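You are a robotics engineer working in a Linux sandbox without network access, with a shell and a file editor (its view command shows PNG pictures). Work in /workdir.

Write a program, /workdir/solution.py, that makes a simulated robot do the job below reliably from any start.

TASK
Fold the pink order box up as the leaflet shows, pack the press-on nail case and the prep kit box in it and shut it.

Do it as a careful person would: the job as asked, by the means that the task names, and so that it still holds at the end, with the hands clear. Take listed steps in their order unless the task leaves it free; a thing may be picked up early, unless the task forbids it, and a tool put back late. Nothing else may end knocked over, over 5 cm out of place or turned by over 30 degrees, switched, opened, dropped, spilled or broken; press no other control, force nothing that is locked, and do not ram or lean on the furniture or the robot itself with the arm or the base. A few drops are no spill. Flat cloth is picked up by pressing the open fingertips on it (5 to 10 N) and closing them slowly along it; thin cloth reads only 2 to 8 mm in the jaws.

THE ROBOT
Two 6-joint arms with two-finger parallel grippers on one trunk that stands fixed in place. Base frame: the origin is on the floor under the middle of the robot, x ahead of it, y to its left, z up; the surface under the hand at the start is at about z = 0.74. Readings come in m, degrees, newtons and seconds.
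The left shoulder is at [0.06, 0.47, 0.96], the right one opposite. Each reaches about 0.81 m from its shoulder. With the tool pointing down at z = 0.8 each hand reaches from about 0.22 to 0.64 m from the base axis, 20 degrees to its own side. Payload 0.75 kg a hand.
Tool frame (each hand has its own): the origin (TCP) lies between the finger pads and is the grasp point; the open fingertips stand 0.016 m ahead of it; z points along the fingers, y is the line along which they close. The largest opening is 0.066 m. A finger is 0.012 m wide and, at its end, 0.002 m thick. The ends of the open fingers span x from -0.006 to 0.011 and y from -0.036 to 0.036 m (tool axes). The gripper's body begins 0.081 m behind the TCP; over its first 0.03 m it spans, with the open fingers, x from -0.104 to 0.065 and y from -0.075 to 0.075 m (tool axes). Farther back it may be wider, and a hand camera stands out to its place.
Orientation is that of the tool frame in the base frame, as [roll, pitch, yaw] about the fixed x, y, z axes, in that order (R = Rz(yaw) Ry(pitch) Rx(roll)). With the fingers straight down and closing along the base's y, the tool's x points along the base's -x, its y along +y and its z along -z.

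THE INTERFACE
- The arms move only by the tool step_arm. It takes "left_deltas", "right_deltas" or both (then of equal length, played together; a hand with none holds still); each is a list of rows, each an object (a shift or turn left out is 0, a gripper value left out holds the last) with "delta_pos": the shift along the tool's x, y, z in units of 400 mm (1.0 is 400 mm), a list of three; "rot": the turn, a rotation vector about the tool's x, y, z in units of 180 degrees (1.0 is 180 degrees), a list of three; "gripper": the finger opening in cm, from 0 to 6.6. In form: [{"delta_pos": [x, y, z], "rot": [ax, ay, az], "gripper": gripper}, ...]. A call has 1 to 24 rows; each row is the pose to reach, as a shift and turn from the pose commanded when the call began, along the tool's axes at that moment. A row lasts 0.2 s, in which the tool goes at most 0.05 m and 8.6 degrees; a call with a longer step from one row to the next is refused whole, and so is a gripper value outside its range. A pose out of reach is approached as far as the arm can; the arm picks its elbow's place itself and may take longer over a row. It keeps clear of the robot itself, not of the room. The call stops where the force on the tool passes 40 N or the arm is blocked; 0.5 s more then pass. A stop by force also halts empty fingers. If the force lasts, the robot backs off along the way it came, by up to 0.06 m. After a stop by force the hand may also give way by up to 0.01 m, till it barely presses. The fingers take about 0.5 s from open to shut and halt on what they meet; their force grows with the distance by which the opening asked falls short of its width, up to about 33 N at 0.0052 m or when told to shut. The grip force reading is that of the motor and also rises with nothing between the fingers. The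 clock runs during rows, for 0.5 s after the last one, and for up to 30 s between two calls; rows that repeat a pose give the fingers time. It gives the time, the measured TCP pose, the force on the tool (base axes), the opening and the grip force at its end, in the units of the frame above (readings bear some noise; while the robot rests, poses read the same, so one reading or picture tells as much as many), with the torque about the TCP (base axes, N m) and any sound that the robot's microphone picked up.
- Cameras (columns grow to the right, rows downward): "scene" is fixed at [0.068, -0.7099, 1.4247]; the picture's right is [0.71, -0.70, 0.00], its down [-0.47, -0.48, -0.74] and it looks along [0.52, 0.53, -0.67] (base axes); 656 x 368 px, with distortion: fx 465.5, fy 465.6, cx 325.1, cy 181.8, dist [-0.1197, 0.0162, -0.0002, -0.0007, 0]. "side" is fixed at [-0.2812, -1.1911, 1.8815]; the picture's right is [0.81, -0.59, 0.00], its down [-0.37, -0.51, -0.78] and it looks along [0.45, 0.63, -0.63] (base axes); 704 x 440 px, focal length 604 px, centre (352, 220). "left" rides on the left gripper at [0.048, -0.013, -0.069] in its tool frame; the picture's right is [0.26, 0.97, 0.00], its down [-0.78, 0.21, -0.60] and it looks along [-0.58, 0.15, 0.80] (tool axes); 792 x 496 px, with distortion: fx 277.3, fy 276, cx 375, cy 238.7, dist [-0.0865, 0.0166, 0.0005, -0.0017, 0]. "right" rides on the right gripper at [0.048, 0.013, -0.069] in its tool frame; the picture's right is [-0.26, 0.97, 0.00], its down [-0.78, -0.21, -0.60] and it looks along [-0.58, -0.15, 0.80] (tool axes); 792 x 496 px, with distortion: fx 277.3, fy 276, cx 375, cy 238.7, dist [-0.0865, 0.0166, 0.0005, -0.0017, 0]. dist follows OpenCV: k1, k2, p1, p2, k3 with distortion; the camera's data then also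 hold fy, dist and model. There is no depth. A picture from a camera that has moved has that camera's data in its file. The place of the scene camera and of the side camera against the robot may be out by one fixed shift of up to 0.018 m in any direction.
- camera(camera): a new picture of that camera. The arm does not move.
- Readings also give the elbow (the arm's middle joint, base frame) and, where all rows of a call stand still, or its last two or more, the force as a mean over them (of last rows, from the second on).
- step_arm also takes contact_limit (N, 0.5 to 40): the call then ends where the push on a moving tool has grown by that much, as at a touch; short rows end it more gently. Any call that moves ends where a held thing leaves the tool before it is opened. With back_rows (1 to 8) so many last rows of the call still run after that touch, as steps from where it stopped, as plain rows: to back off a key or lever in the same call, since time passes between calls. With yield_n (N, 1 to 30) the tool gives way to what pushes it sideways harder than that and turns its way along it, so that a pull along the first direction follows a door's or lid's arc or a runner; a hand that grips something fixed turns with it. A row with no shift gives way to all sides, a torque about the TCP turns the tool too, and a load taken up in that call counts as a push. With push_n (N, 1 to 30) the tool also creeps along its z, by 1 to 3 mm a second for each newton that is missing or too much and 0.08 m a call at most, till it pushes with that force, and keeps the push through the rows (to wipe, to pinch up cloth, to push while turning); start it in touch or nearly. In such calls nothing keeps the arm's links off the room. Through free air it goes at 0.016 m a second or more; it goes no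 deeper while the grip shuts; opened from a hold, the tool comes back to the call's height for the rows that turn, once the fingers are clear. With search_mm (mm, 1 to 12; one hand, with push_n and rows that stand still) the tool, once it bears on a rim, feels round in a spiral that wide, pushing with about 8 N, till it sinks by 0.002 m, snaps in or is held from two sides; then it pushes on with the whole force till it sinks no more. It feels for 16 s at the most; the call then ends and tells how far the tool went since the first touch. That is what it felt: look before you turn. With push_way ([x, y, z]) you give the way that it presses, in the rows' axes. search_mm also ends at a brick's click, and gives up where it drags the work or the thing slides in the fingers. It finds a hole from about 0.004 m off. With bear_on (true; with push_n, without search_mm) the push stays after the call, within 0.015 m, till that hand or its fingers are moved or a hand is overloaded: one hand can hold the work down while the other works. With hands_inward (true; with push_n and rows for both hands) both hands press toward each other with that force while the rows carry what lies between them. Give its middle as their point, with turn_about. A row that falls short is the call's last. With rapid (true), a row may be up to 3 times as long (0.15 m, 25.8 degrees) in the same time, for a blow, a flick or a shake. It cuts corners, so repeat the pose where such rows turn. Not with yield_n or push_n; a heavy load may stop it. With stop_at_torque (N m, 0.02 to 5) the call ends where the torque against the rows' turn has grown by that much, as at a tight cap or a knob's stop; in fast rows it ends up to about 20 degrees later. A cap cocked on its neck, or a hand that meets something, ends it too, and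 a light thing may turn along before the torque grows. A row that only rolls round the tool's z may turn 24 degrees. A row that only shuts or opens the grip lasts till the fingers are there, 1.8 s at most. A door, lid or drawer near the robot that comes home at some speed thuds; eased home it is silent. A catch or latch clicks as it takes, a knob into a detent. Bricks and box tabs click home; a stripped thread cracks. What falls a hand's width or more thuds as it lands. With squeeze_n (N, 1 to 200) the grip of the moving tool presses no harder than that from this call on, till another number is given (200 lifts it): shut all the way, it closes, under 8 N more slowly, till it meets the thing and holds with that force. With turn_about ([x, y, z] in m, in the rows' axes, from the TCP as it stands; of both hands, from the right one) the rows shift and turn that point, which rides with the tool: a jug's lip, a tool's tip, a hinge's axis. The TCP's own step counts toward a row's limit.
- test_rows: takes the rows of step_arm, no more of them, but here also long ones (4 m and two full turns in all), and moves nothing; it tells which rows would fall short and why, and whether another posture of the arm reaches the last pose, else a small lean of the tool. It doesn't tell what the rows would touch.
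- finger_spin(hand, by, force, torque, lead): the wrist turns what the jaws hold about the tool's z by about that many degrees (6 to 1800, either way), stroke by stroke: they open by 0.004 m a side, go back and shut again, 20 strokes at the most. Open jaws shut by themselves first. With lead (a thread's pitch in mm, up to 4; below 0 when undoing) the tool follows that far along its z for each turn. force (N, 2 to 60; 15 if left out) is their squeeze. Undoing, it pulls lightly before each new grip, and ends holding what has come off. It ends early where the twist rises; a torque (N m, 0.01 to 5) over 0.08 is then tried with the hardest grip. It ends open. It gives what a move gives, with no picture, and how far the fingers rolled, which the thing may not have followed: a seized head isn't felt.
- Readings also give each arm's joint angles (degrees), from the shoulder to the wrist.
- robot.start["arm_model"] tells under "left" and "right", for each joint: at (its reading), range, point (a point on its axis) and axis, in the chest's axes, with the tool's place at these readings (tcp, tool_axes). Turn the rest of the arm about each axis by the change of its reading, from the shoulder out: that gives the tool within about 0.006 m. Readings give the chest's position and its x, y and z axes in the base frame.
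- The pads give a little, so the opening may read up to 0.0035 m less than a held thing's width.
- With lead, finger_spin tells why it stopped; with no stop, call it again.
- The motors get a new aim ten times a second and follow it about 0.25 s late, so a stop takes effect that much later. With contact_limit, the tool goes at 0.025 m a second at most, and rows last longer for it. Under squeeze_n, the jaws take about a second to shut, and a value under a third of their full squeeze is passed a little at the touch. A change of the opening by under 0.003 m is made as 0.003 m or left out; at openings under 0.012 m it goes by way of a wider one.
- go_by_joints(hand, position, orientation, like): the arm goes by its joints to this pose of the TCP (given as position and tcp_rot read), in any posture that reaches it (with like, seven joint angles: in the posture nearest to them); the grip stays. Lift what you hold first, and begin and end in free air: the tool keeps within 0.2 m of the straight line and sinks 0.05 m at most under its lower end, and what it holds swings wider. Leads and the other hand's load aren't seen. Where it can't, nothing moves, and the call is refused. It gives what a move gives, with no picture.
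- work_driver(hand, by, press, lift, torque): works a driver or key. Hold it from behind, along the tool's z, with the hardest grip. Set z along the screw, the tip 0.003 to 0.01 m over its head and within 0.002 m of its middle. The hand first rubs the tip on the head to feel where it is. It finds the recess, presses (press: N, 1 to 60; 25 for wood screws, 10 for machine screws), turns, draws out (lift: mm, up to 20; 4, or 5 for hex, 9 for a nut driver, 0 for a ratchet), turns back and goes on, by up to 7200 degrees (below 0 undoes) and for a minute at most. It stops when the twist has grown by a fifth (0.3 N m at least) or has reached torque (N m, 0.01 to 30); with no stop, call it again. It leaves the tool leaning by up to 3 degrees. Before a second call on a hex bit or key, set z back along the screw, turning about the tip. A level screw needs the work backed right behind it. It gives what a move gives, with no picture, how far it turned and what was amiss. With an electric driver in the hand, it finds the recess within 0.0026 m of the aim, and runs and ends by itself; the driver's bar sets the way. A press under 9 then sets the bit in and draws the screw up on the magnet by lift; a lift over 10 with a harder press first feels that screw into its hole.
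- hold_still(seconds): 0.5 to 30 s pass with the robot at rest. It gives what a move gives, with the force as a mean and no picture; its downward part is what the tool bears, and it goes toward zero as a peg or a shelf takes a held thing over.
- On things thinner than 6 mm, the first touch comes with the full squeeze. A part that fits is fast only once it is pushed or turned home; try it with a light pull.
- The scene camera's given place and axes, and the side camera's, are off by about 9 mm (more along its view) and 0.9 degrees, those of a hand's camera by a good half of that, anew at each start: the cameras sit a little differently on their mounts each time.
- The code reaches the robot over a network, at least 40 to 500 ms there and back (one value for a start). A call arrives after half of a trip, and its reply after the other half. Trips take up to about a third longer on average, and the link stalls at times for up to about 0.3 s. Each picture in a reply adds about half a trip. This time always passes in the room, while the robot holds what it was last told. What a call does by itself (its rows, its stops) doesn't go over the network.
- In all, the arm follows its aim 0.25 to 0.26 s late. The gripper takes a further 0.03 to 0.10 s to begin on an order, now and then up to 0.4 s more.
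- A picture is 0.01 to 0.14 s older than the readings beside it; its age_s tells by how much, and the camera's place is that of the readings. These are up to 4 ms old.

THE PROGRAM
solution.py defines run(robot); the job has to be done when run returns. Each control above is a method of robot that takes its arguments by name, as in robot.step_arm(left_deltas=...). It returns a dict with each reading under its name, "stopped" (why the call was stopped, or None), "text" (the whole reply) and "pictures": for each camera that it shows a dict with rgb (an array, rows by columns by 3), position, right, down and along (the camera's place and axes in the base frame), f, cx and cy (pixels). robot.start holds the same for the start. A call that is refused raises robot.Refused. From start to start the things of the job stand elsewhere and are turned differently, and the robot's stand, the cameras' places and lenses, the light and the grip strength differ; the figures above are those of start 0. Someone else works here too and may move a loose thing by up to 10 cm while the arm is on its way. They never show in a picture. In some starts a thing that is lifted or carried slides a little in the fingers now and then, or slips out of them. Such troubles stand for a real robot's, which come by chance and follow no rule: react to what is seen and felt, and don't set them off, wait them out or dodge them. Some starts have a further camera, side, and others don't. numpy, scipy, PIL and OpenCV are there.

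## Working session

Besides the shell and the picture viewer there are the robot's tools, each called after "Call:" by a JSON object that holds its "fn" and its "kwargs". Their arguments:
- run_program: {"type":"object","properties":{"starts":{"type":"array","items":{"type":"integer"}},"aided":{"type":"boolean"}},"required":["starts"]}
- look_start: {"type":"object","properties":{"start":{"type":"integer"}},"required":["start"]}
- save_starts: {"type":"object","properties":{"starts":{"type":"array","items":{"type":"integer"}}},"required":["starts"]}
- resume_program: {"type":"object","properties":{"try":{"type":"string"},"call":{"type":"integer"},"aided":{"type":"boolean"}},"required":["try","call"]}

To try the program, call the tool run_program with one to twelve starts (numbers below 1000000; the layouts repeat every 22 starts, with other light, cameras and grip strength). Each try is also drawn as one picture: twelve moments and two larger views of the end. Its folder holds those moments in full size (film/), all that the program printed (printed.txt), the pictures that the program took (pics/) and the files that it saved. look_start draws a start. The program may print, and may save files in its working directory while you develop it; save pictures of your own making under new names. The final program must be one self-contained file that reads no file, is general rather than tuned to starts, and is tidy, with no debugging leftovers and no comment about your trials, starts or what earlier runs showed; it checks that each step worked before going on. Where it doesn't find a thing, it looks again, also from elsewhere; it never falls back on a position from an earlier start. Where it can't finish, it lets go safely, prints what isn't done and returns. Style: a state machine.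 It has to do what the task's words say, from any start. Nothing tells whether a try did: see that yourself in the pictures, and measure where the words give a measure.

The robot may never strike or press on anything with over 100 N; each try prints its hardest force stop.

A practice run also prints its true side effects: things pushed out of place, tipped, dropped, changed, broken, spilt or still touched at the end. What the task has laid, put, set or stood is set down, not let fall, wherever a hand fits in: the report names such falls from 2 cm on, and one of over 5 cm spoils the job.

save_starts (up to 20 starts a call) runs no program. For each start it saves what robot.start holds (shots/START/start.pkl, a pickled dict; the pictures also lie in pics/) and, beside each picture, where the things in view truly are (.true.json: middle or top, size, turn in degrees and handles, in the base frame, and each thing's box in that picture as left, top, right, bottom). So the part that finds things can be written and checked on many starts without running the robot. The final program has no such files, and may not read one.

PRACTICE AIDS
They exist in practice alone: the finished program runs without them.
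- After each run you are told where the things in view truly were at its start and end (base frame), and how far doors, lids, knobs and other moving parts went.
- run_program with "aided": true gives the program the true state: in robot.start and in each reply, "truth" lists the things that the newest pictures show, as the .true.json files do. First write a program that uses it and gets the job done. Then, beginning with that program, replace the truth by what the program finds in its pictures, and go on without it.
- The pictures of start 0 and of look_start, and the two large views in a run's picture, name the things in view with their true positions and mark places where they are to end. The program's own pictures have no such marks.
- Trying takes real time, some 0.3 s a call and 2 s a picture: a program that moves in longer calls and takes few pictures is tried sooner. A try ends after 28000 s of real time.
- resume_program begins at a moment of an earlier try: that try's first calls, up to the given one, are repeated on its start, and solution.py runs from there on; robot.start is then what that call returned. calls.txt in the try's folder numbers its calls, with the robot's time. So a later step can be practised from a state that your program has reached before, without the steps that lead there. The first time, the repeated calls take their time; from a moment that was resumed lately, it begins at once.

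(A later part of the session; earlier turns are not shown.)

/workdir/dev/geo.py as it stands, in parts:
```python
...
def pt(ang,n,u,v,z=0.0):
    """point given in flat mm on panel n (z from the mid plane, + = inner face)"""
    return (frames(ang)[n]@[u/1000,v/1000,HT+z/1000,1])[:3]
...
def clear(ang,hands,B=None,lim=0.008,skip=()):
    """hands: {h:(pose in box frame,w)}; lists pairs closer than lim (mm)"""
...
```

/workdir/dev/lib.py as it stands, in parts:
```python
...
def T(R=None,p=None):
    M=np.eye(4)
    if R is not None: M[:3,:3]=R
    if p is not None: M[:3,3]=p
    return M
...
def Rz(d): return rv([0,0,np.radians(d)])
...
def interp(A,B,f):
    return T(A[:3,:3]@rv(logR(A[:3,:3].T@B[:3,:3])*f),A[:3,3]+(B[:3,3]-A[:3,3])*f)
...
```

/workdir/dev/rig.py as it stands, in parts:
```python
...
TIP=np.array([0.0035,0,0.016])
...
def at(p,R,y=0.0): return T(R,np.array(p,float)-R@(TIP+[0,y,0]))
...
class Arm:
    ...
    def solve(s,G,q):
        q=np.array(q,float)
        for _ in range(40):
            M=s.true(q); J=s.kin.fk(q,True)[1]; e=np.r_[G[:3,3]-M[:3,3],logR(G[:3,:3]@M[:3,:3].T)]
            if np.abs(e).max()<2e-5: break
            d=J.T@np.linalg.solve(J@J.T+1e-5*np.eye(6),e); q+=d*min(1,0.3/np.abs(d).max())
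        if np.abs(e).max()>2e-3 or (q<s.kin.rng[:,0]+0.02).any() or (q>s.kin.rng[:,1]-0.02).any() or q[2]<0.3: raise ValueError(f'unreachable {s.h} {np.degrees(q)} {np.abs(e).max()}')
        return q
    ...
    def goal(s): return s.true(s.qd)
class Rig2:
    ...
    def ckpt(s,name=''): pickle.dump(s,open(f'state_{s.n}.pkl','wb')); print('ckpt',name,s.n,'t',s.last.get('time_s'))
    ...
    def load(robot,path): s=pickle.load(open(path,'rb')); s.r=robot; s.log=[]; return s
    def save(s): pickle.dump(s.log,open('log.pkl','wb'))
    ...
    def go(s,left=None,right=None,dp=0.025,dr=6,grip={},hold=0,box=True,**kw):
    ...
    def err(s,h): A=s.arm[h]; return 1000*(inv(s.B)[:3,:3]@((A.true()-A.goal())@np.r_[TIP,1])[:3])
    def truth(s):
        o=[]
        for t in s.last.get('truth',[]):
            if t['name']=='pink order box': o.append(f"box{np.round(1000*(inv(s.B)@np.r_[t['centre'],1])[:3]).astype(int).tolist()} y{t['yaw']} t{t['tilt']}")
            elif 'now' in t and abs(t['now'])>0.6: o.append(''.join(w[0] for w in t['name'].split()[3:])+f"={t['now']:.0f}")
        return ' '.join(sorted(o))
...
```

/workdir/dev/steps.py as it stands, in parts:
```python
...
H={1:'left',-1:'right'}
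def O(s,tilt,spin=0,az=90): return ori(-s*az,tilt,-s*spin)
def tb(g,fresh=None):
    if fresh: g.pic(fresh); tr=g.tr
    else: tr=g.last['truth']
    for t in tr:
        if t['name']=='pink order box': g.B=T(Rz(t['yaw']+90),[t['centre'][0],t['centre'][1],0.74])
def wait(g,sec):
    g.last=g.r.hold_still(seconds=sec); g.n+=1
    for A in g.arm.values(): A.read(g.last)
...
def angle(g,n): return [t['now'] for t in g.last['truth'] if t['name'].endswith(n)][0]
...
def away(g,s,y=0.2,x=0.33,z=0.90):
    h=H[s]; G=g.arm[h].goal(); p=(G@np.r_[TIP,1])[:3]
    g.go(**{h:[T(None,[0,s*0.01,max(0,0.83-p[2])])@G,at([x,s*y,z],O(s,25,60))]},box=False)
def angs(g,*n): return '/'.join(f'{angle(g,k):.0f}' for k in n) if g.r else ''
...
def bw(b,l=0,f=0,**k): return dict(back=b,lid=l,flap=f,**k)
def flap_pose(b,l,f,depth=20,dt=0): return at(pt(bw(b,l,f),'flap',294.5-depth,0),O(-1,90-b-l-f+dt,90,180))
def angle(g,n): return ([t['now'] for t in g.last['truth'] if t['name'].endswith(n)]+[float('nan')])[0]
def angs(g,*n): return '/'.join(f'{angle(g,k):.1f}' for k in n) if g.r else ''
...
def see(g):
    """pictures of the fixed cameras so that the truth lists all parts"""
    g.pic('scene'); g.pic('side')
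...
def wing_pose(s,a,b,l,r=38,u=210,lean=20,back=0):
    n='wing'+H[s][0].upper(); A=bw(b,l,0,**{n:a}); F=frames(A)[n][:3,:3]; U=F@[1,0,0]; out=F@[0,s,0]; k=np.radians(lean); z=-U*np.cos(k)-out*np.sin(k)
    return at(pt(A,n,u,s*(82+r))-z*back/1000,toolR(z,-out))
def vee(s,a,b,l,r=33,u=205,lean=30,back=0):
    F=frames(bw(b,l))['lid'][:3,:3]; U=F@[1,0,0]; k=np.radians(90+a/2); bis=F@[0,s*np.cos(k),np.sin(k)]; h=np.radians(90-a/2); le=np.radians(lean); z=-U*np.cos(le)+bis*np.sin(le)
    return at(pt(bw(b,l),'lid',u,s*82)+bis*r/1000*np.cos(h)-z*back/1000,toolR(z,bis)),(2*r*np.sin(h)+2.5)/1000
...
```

```bash
cd /workdir; cat > dev/s2.py <<'E'
import sys; sys.path.insert(0,'/workdir/dev')
from steps import *
import geo
g=Rig2.load(None,'/workdir/runs/041_start16/state_190.pkl'); A=g.arm['right']; FL=T(Rz(180),TIP-Rz(180)@TIP)
base=dict(sideL=90,sideR=90,fearL=90,fearR=90,bearL=84,bearR=84,front=90,top=90,inner=90)
def ik(G,q=None):
    best=None
    for q0 in ([q] if q is not None else [np.radians([50,20,100,r,p,k]) for r,p in((0,50),(60,40),(-60,40)) for k in(-120,0,120)]):
        try: q1=A.solve(G,q0)
        except ValueError: continue
        if q is not None or (abs(q1[3])<2.2 and (best is None or abs(q1[3])<abs(best[3]))): best=q1
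    return best
def test(B,seq,skip):
    q=None; worst={}; Q=[]
    for ang,G,w in seq:
        q=ik(B@G,q)
        if q is None: return 'IK fail at %d'%len(Q)
        Q.append(np.degrees(q))
        for k,v in geo.clear({**base,**ang},{'right':(G,w)},B,lim=0.006,skip=skip).items(): worst[k]=min(worst.get(k,9),v)
    Q=np.array(Q); return ' '.join(f'{a:.0f}..{b:.0f}' for a,b in zip(Q.min(0)[2:],Q.max(0)[2:]))+' | '+' '.join(f'{a}:{b}={v:.0f}' for (a,b),v in worst.items())
if __name__=='__main__':
  for x,y,b in((0.39,-0.05,46),(0.39,-0.05,65)):
    B=T(Rz(-90),[x,y,0.74]); print('box',x,y,b)
    for s in(1,-1):
        n='wing'+H[s][0].upper()
        for fl in(0,1):
            F=FL if fl else np.eye(4)
            print(' pinch',s,fl,test(B,[(bw(b,2,**{n:a}),wing_pose(s,a,b,2,u=213,lean=30,r=36)@F,0.003) for a in np.linspace(0,135,10)],(n,)))
            print(' crush',s,fl,test(B,[(bw(b,2,**{n:a}),vee(s,a,b,2,lean=40)[0]@F,vee(s,a,b,2)[1]) for a in np.linspace(78,168,6)],(n,'lid')))
E
python3 dev/s2.py
```

```text
box 0.39 -0.05 46
 pinch 1 0 43..111 3..40 27..102 -98..1 | rrail:flap=-1
 crush 1 0 64..79 43..66 93..102 -1..23 | rf-:flap=3 rcam:flap=4 rf+:flap=6
 pinch 1 1 IK fail at 0
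 crush 1 1 IK fail at 4
 pinch -1 0 IK fail at 2
 crush -1 0 152..154 -44..2 -74..-40 -152..-130 | rdummy:slab=-20 rcam:flap=4 rf+:flap=3 rf-:flap=6
 pinch -1 1 IK fail at 5
 crush -1 1 151..153 -44..0 -72..-38 29..51 | rf-:flap=3 rf+:flap=6
box 0.39 -0.05 65
 pinch 1 0 IK fail at 0
 crush 1 0 49..75 34..54 85..107 23..44 | rf-:flap=3 rcam:flap=4 rf+:flap=6
 pinch 1 1 IK fail at 0
 crush 1 1 52..76 33..55 85..106 -158..-136 | rf+:flap=3 rf-:flap=6
 pinch -1 0 81..140 -65..11 23..86 -55..-9 | rrail:flap=-0
 crush -1 0 IK fail at 4
 pinch -1 1 84..139 -62..11 22..85 122..171 | rrail:flap=-1
 crush -1 1 137..145 -37..71 -32..-17 -22..36 | rf-:flap=3 rf+:flap=6
```

```bash
cd /workdir; cat >> dev/steps.py <<'E'
def back1(g,fmax=112):
    A=g.arm['left']; G=inv(g.B)@A.goal(); g.skip=('front','top','inner','back','lid','flap')
    P=lambda u,z,t:at([u/1000,0,z/1000],O(-1,t,90,180))
    g.go(left=[G,T(None,[0,0,0.05])@G],right=[P(330,110,40),P(325,45,65)],grip={'right':0.06},hold=1); print('up',[t['centre'] for t in g.last['truth'] if t['name'].endswith('flap')],g.truth())
    g.go(right=P(272,45,65),hold=1)
    g.go(left=[G,(G,[0,0,-8])],right=[P(270,60,65),flap_pose(14,0,11,25)],free=False,hold=1)
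    g.go(right=flap_pose(14,0,11,25),grip={'right':0},hold=5,squeeze_n=12,free=False); print('pinch',g.arm['right'].w,angs(g,*BW))
    for b0,b1 in((14,50),(50,80),(80,98)):
        g.go(right=[flap_pose(b,3,0,24) for b in np.linspace(b0,b1,6)[1:]],hold=1,free=False); print(g.err('right'),angs(g,*BW))
    wait(g,5)
    g.go(right=[flap_pose(b,3,0,24) for b in np.linspace(98,22,10)],free=False); print(angs(g,*BW))
    for f0,f1 in((0,60),(60,fmax)):
        g.go(right=[flap_pose(22-10*f/fmax,0,f,24) for f in np.linspace(f0,f1,7)[1:]],hold=1,free=False); print(g.err('right'),angs(g,*BW))
    wait(g,3)
    g.go(right=[flap_pose(b,0,f,24) for b,f in zip(np.linspace(12,32,6),np.linspace(fmax,62,6))],free=False)
    g.go(right=flap_pose(32,0,62,24),grip={'right':0.05},hold=3,free=False); g.go(right=flap_pose(32,0,62,-25)); print('rest',g.truth()); g.ang.update(bw(32,0,62))
def crush_flap(g,dw=10):
    b,l=(angle(g,BW[0]),angle(g,BW[1])) if g.r else (32,0); g.skip=('front','top','inner','lid','flap')
    P=lambda d,h=30:at(pt(bw(b,l),'lid',246.9-d,0,h/2-3),O(-1,90-b-l,90,180))
    g.go(right=[P(-60,130),P(-45)],grip={'right':0.034},hold=1); o=[]
    for d in(0,20,42): g.go(right=P(d),dp=0.008,free=False); o.append(angs(g,*BW))
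    for h in(18,4): g.go(right=P(42,h),grip={'right':h/1000 if h>12 else 0},hold=3,squeeze_n=20,free=False); o.append(angs(g,*BW))
    wait(g,dw); o.append(angs(g,*BW)+f' w{g.arm["right"].w}')
    g.go(right=P(42,56),grip={'right':0.06},hold=2,free=False); g.go(right=P(-30,56)); print(*o,'rest',angs(g,*BW))
E
cat > solution.py <<'E'
import sys; sys.path.insert(0,'/workdir/dev')
from steps import *
def run(robot):
    g=Rig2.load(robot,'/workdir/runs/041_start16/state_190.pkl')
    g.ang=dict(sideL=90,sideR=90,fearL=90,fearR=90,bearL=84,bearR=84,front=90,top=90,inner=90)
    try:
        tb(g); back1(g); see(g); print(g.truth()); g.ckpt('back')
        crush_flap(g); g.ckpt('crushed')
        for t in (5,15,30,30,30,30): wait(g,t); print(t,angs(g,*BW))
    finally: g.save()
E
python3 dev/dry.py 2>&1 | tail -30
```

```text
(no output)
```

Call:
{"fn": "resume_program", "kwargs": {"try": "runs/041_start16", "call": 190, "aided": true}}

```text
start 16: the program ran to its end; ended at 795 s after 32 calls; force stops 1, the hardest at 43 N; side effects: order box front is still touched; order box inner is still touched; picture: runs/042_start16/film.png
truly, at the start (base frame, m): pink order box middle [0.321, -0.055, 0.741], turned -88.0 degrees; press-on nail case middle [0.287, 0.24, 0.754], turned -87.0 degrees; pink order box inside top [0.323, -0.055, 0.743], turned -88.0 degrees; prep kit box middle [0.361, 0.24, 0.754], turned -95.0 degrees; pink order box back wall middle [0.416, -0.052, 0.741], turned to -0.0 degrees (shut 90.0, open 0.0); pink order box right side middle [0.325, -0.17, 0.741], turned to -0.0 degrees (shut 90.0, open 0.0); pink order box right back ear middle [0.417, -0.167, 0.741], turned to 0.0 degrees (shut 90.0, open 0.0);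 pink order box front wall middle [0.226, -0.058, 0.741], turned to -0.0 degrees (shut 90.0, open 0.0); pink order box right front ear middle [0.232, -0.173, 0.741], turned to -0.0 degrees (shut 90.0, open 0.0); pink order box left side middle [0.317, 0.06, 0.741], turned to -0.0 degrees (shut 90.0, open 0.0); pink order box wall top middle [0.194, -0.059, 0.741], turned to -0.0 degrees (shut 90.0, open 0.0); pink order box left back ear middle [0.41, 0.063, 0.741], turned to 0.0 degrees (shut 90.0, open 0.0); pink order box lid middle [0.506, -0.049, 0.741], turned to -0.0 degrees (shut 90.0, open 0.0); pink order box inner wall middle [0.162, -0.06, 0.741], turned to -0.0 degrees (shut 90.0, open 0.0); pink order box left front ear middle [0.225, 0.057, 0.741], turned to -0.0 degrees (shut 90.0, open 0.0); pink order box right lid wing middle [0.512, -0.152, 0.741], turned to 0.0 degrees (shut 90.0, open 0.0)
truly, at the end (base frame, m): pink order box middle [0.351, -0.056, 0.742], turned -179.0 degrees; press-on nail case middle [0.287, 0.24, 0.754], turned -87.0 degrees; pink order box inside top [0.351, -0.058, 0.743], turned -179.0 degrees; prep kit box middle [0.361, 0.24, 0.754], turned -95.0 degrees; pink order box inner wall middle [0.35, 0.004, 0.772], turned to 100.0 degrees (shut 90.0, open 0.0); pink order box front wall middle [0.35, 0.01, 0.77], turned to 90.1 degrees (shut 90.0, open 0.0); pink order box wall top middle [0.35, 0.006, 0.799], turned to 80.5 degrees (shut 90.0, open 0.0); pink order box lid flap middle [0.356, -0.284, 0.847], turned to 60.8 degrees (shut 90.0, open 0.0); pink order box left front ear middle [0.407, 0.008, 0.771], turned to 89.7 degrees (shut 90.0, open 0.0); pink order box right front ear middle [0.292, 0.006, 0.771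], turned to 89.7 degrees (shut 90.0, open 0.0); pink order box left side middle [0.438, -0.055, 0.77], turned to 89.5 degrees (shut 90.0, open 0.0); pink order box right side middle [0.264, -0.058, 0.77], turned to 89.5 degrees (shut 90.0, open 0.0); pink order box lid middle [0.354, -0.229, 0.795], turned to 0.2 degrees (shut 90.0, open 0.0); pink order box left back ear middle [0.41, -0.121, 0.77], turned to 85.6 degrees (shut 90.0, open 0.0); pink order box right back ear middle [0.295, -0.122, 0.77], turned to 86.8 degrees (shut 90.0, open 0.0); pink order box right lid wing middle [0.251, -0.233, 0.797], turned to 0.1 degrees (shut 90.0, open 0.0)
truly, parts that move: pink order box back wall turns from 90 (shut) to 0 (open) degrees: -0 at the start, -1.1 to 90.4 on the way, 27 at the end; pink order box right side turns from 90 (shut) to 0 (open) degrees: -0 at the start, -0 to 89.9 on the way, 89.5 at the end; pink order box right back ear turns from 90 (shut) to 0 (open) degrees: 0 at the start, 0 to 90 on the way, 86.8 at the end; pink order box front wall turns from 90 (shut) to 0 (open) degrees: -0 at the start, -0 to 90.4 on the way, 90.1 at the end; pink order box right front ear turns from 90 (shut) to 0 (open) degrees: -0 at the start, -0 to 89.7 on the way, 89.7 at the end; pink order box left side turns from 90 (shut) to 0 (open) degrees: -0 at the start, -0 to 90 on the way, 89.5 at the end; pink order box wall top turns from 90 (shut) to 0 (open) degrees: -0 at the start, -0 to 80.5 on the way, 80.5 at the end; pink order box left back ear turns from 90 (shut) to 0 (open) degrees: 0 at the start, 0 to 90 on the way, 85.6 at the end
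up [[0.342, -0.339, 0.785]] box[-2, -1, 50] y-180.0 t0 bw=-1 fw=90 iw=100 lbe=84 ls=90 rbe=84 rs=90 wt=80
pinch 0.0023 8/7/8
[0.7 0.6 1.6] 39/13/-1
[2.  0.1 0.8] 72/11/-1
[1.2 0.4 0.5] 90/12/-1
25/-2/0
[0.  0.8 2.4] 18/-0/53
[-0.6  1.7  1.6] 12/-0/109
rest box[-2, -1, 2] y-180.0 t0 bw=27 fw=90 iw=100 lbe=86 lf=61 ls=90 rbe=87 rs=90 wt=80
box[-2, -1, 2] y-180.0 t0 bw=27 fw=90 iw=100 lbe=86 lf=61 ls=90 rbe=87 rs=90 wt=80
ckpt back 207 t 621.4
STOP stopped in row 3 (right hand): the force on the tool passed its limit at 43 N (the readings are from after the stop); the commanded pose is now the measured one
36/0/61 37/0/61 36/0/61 34/1/61 29/0/61 29/0/61 w0.0 rest 27/0/61
ckpt crushed 216 t 649.4
5 27/0/61
15 27/0/61
30 27/0/61
30 27/0/61
30 27/0/61
30 27/0/61
```

```bash
cd /workdir; cat >> dev/steps.py <<'E'
def back1(g,fmax=112,b1=2):
    A=g.arm['left']; G=inv(g.B)@A.goal(); g.skip=('front','top','inner','back','lid','flap')
    P=lambda u,z,t:at([u/1000,0,z/1000],O(-1,t,90,180))
    g.go(left=[G,T(None,[0,0,0.05])@G],right=[P(330,110,40),P(325,45,65),P(272,45,65)],grip={'right':0.06},hold=1)
    g.go(left=[G,(G,[0,0,-8])],right=[P(270,60,65),flap_pose(14,0,11,25)],free=False,hold=1)
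    g.go(right=flap_pose(14,0,11,25),grip={'right':0},hold=5,squeeze_n=12,free=False); print('pinch',g.arm['right'].w,angs(g,*BW))
    g.go(right=[flap_pose(b,3,0,24) for b in np.linspace(14,98,14)[1:]],hold=1,free=False); print(angs(g,*BW))
    wait(g,2)
    g.go(right=[flap_pose(b,3,0,24) for b in np.linspace(98,22,10)]+[flap_pose(max(b1,22-f/2.5),0,f,24) for f in np.linspace(0,fmax,13)[1:]],hold=1,free=False); print(angs(g,*BW))
    wait(g,3)
    g.go(right=[flap_pose(b,0,f,24) for b,f in zip(np.linspace(b1,16,6),np.linspace(fmax,62,6))],free=False)
    g.go(right=flap_pose(16,0,62,24),grip={'right':0.05},hold=3,free=False); g.go(right=flap_pose(16,0,62,-25)); print('rest',g.truth()); g.ang.update(bw(16,0,62))
def turn_back(g,x=0.34,y=0.0):
    A=g.arm['left']; G=inv(g.B)@A.goal(); B0=g.B.copy(); B1=T(Rz(0),[x,y,0.74]); U=T(None,[0,0,0.004])
    away(g,-1,y=0.3,z=0.92)
    g.go(left=[interp(B0,B1,f)@U@G for f in np.linspace(0,1,20)]+[B1@G],box=False,hold=1,dr=4,free=False); g.B=B1
    g.go(left=G,grip={'left':0.03},hold=3,free=False); g.go(left=T(None,[0,0,0.07])@G); print('turned',g.truth()); g.skip=(); away(g,1,y=0.25,x=0.4)
def wing(g,s,amax=160,dwell=10,u=0.2):
    h=H[s]; o=H[-s]; n='wing'+h[0].upper(); tb(g); b=angle(g,'back wall') if g.r else 16; g.skip=(n,'lid','flap','back')
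    def arc(a,r,w,t=45): a=np.radians(a); return at([u,s*(0.0815+r*np.cos(a)),0.0018+r*np.sin(a)],O(s,t,90),s*w/2)
    R=O(-s,25,150,70); Hd=lambda b,z=0:at(pt(bw(b),'lid',170,-s*20,4+z),R)
    g.go(**{h:[T(None,[0,s*0.05,0.06])@arc(18,0.04,0.06),T(None,[0,s*0.05,0])@arc(18,0.04,0.06)],o:[Hd(b,80),Hd(b,15)]},grip={h:0.06,o:0})
    g.go(**{h:arc(18,0.04,0.06)},hold=1)
    g.go(**{o:[Hd(k) for k in np.linspace(b,0,5)]+[(Hd(0),[0,0,-13])]},dp=0.008,hold=1,free=False); print('held',g.truth()); g.ang['back']=0
    g.go(**{h:[arc(30,0.039,0.06),arc(45,0.038,0.06)]},dp=0.006,free=False); g.go(**{h:arc(55,0.038,0.02)},grip={h:0.02},free=False); print(angs(g,h+' lid wing'))
    g.go(**{h:[arc(a,0.038,0.02) for a in np.linspace(65,amax,9)]},hold=1,free=False); print('over',g.truth(),g.arm[h].F)
    wait(g,dwell)
    g.go(**{h:[arc(a,0.038,0.02) for a in np.linspace(amax,55,7)]+[arc(45,0.1,0.02)]},free=False); g.ang[n]=92
    g.go(**{o:[Hd(k) for k in np.linspace(0,b+3,5)]+[Hd(b,80)]},dp=0.012,free=False); g.ang['back']=b; print('rest',g.truth()); g.skip=()
E
cat > solution.py <<'E'
import sys; sys.path.insert(0,'/workdir/dev')
from steps import *
def run(robot):
    g=Rig2.load(robot,'/workdir/runs/041_start16/state_190.pkl')
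    g.ang=dict(sideL=90,sideR=90,fearL=90,fearR=90,bearL=84,bearR=84,front=90,top=90,inner=90)
    try:
        tb(g); back1(g); turn_back(g); see(g); g.ckpt('turned')
        wing(g,1); see(g); g.ckpt('wingL'); wing(g,-1); away(g,1,x=0.4); away(g,-1,x=0.4); see(g); print(g.truth()); g.ckpt('wings')
    finally: g.save()
E
python3 dev/dry.py 2>&1 | tail -30
```

```text
run7/turn_back291 lf-:fearR=-1 lf+:fearR=-1 lf+:sideR=-1
run8/wing299 lf+:wingL=0 lf-:wingL=2 lrail:wingL=-1
```

```bash
cd /workdir; ls; cat solution.py; wc -l dev/*.py; ls runs | tail -8
```

```text
dev
pics
runs
shots
solution.py
start0
v.png
v2.png
import sys; sys.path.insert(0,'/workdir/dev')
from steps import *
def run(robot):
    g=Rig2.load(robot,'/workdir/runs/041_start16/state_190.pkl')
    g.ang=dict(sideL=90,sideR=90,fearL=90,fearR=90,bearL=84,bearR=84,front=90,top=90,inner=90)
    try:
        tb(g); back1(g); turn_back(g); see(g); g.ckpt('turned')
        wing(g,1); see(g); g.ckpt('wingL'); wing(g,-1); away(g,1,x=0.4); away(g,-1,x=0.4); see(g); print(g.truth()); g.ckpt('wings')
    finally: g.save()
   14 dev/an1.py
   16 dev/an2.py
   11 dev/an3.py
   17 dev/an4.py
   48 dev/blank.py
   18 dev/cam.py
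   24 dev/dry.py
   31 dev/fing.py
   17 dev/g2.py
   89 dev/geo.py
   30 dev/geo_fit.py
   89 dev/lib.py
   13 dev/mont.py
   11 dev/o1.py
   18 dev/o10.py
   19 dev/o11.py
   21 dev/o2.py
   22 dev/o3.py
   23 dev/o4.py
   17 dev/o5.py
   12 dev/o6.py
   28 dev/o7.py
   11 dev/o8.py
   23 dev/o9.py
   18 dev/p1.py
  133 dev/rig.py
   22 dev/s1.py
   29 dev/s2.py
  304 dev/steps.py
 1128 total
035_start16
036_start16
037_start16
038_start16
039_start16
040_start16
041_start16
042_start16
```

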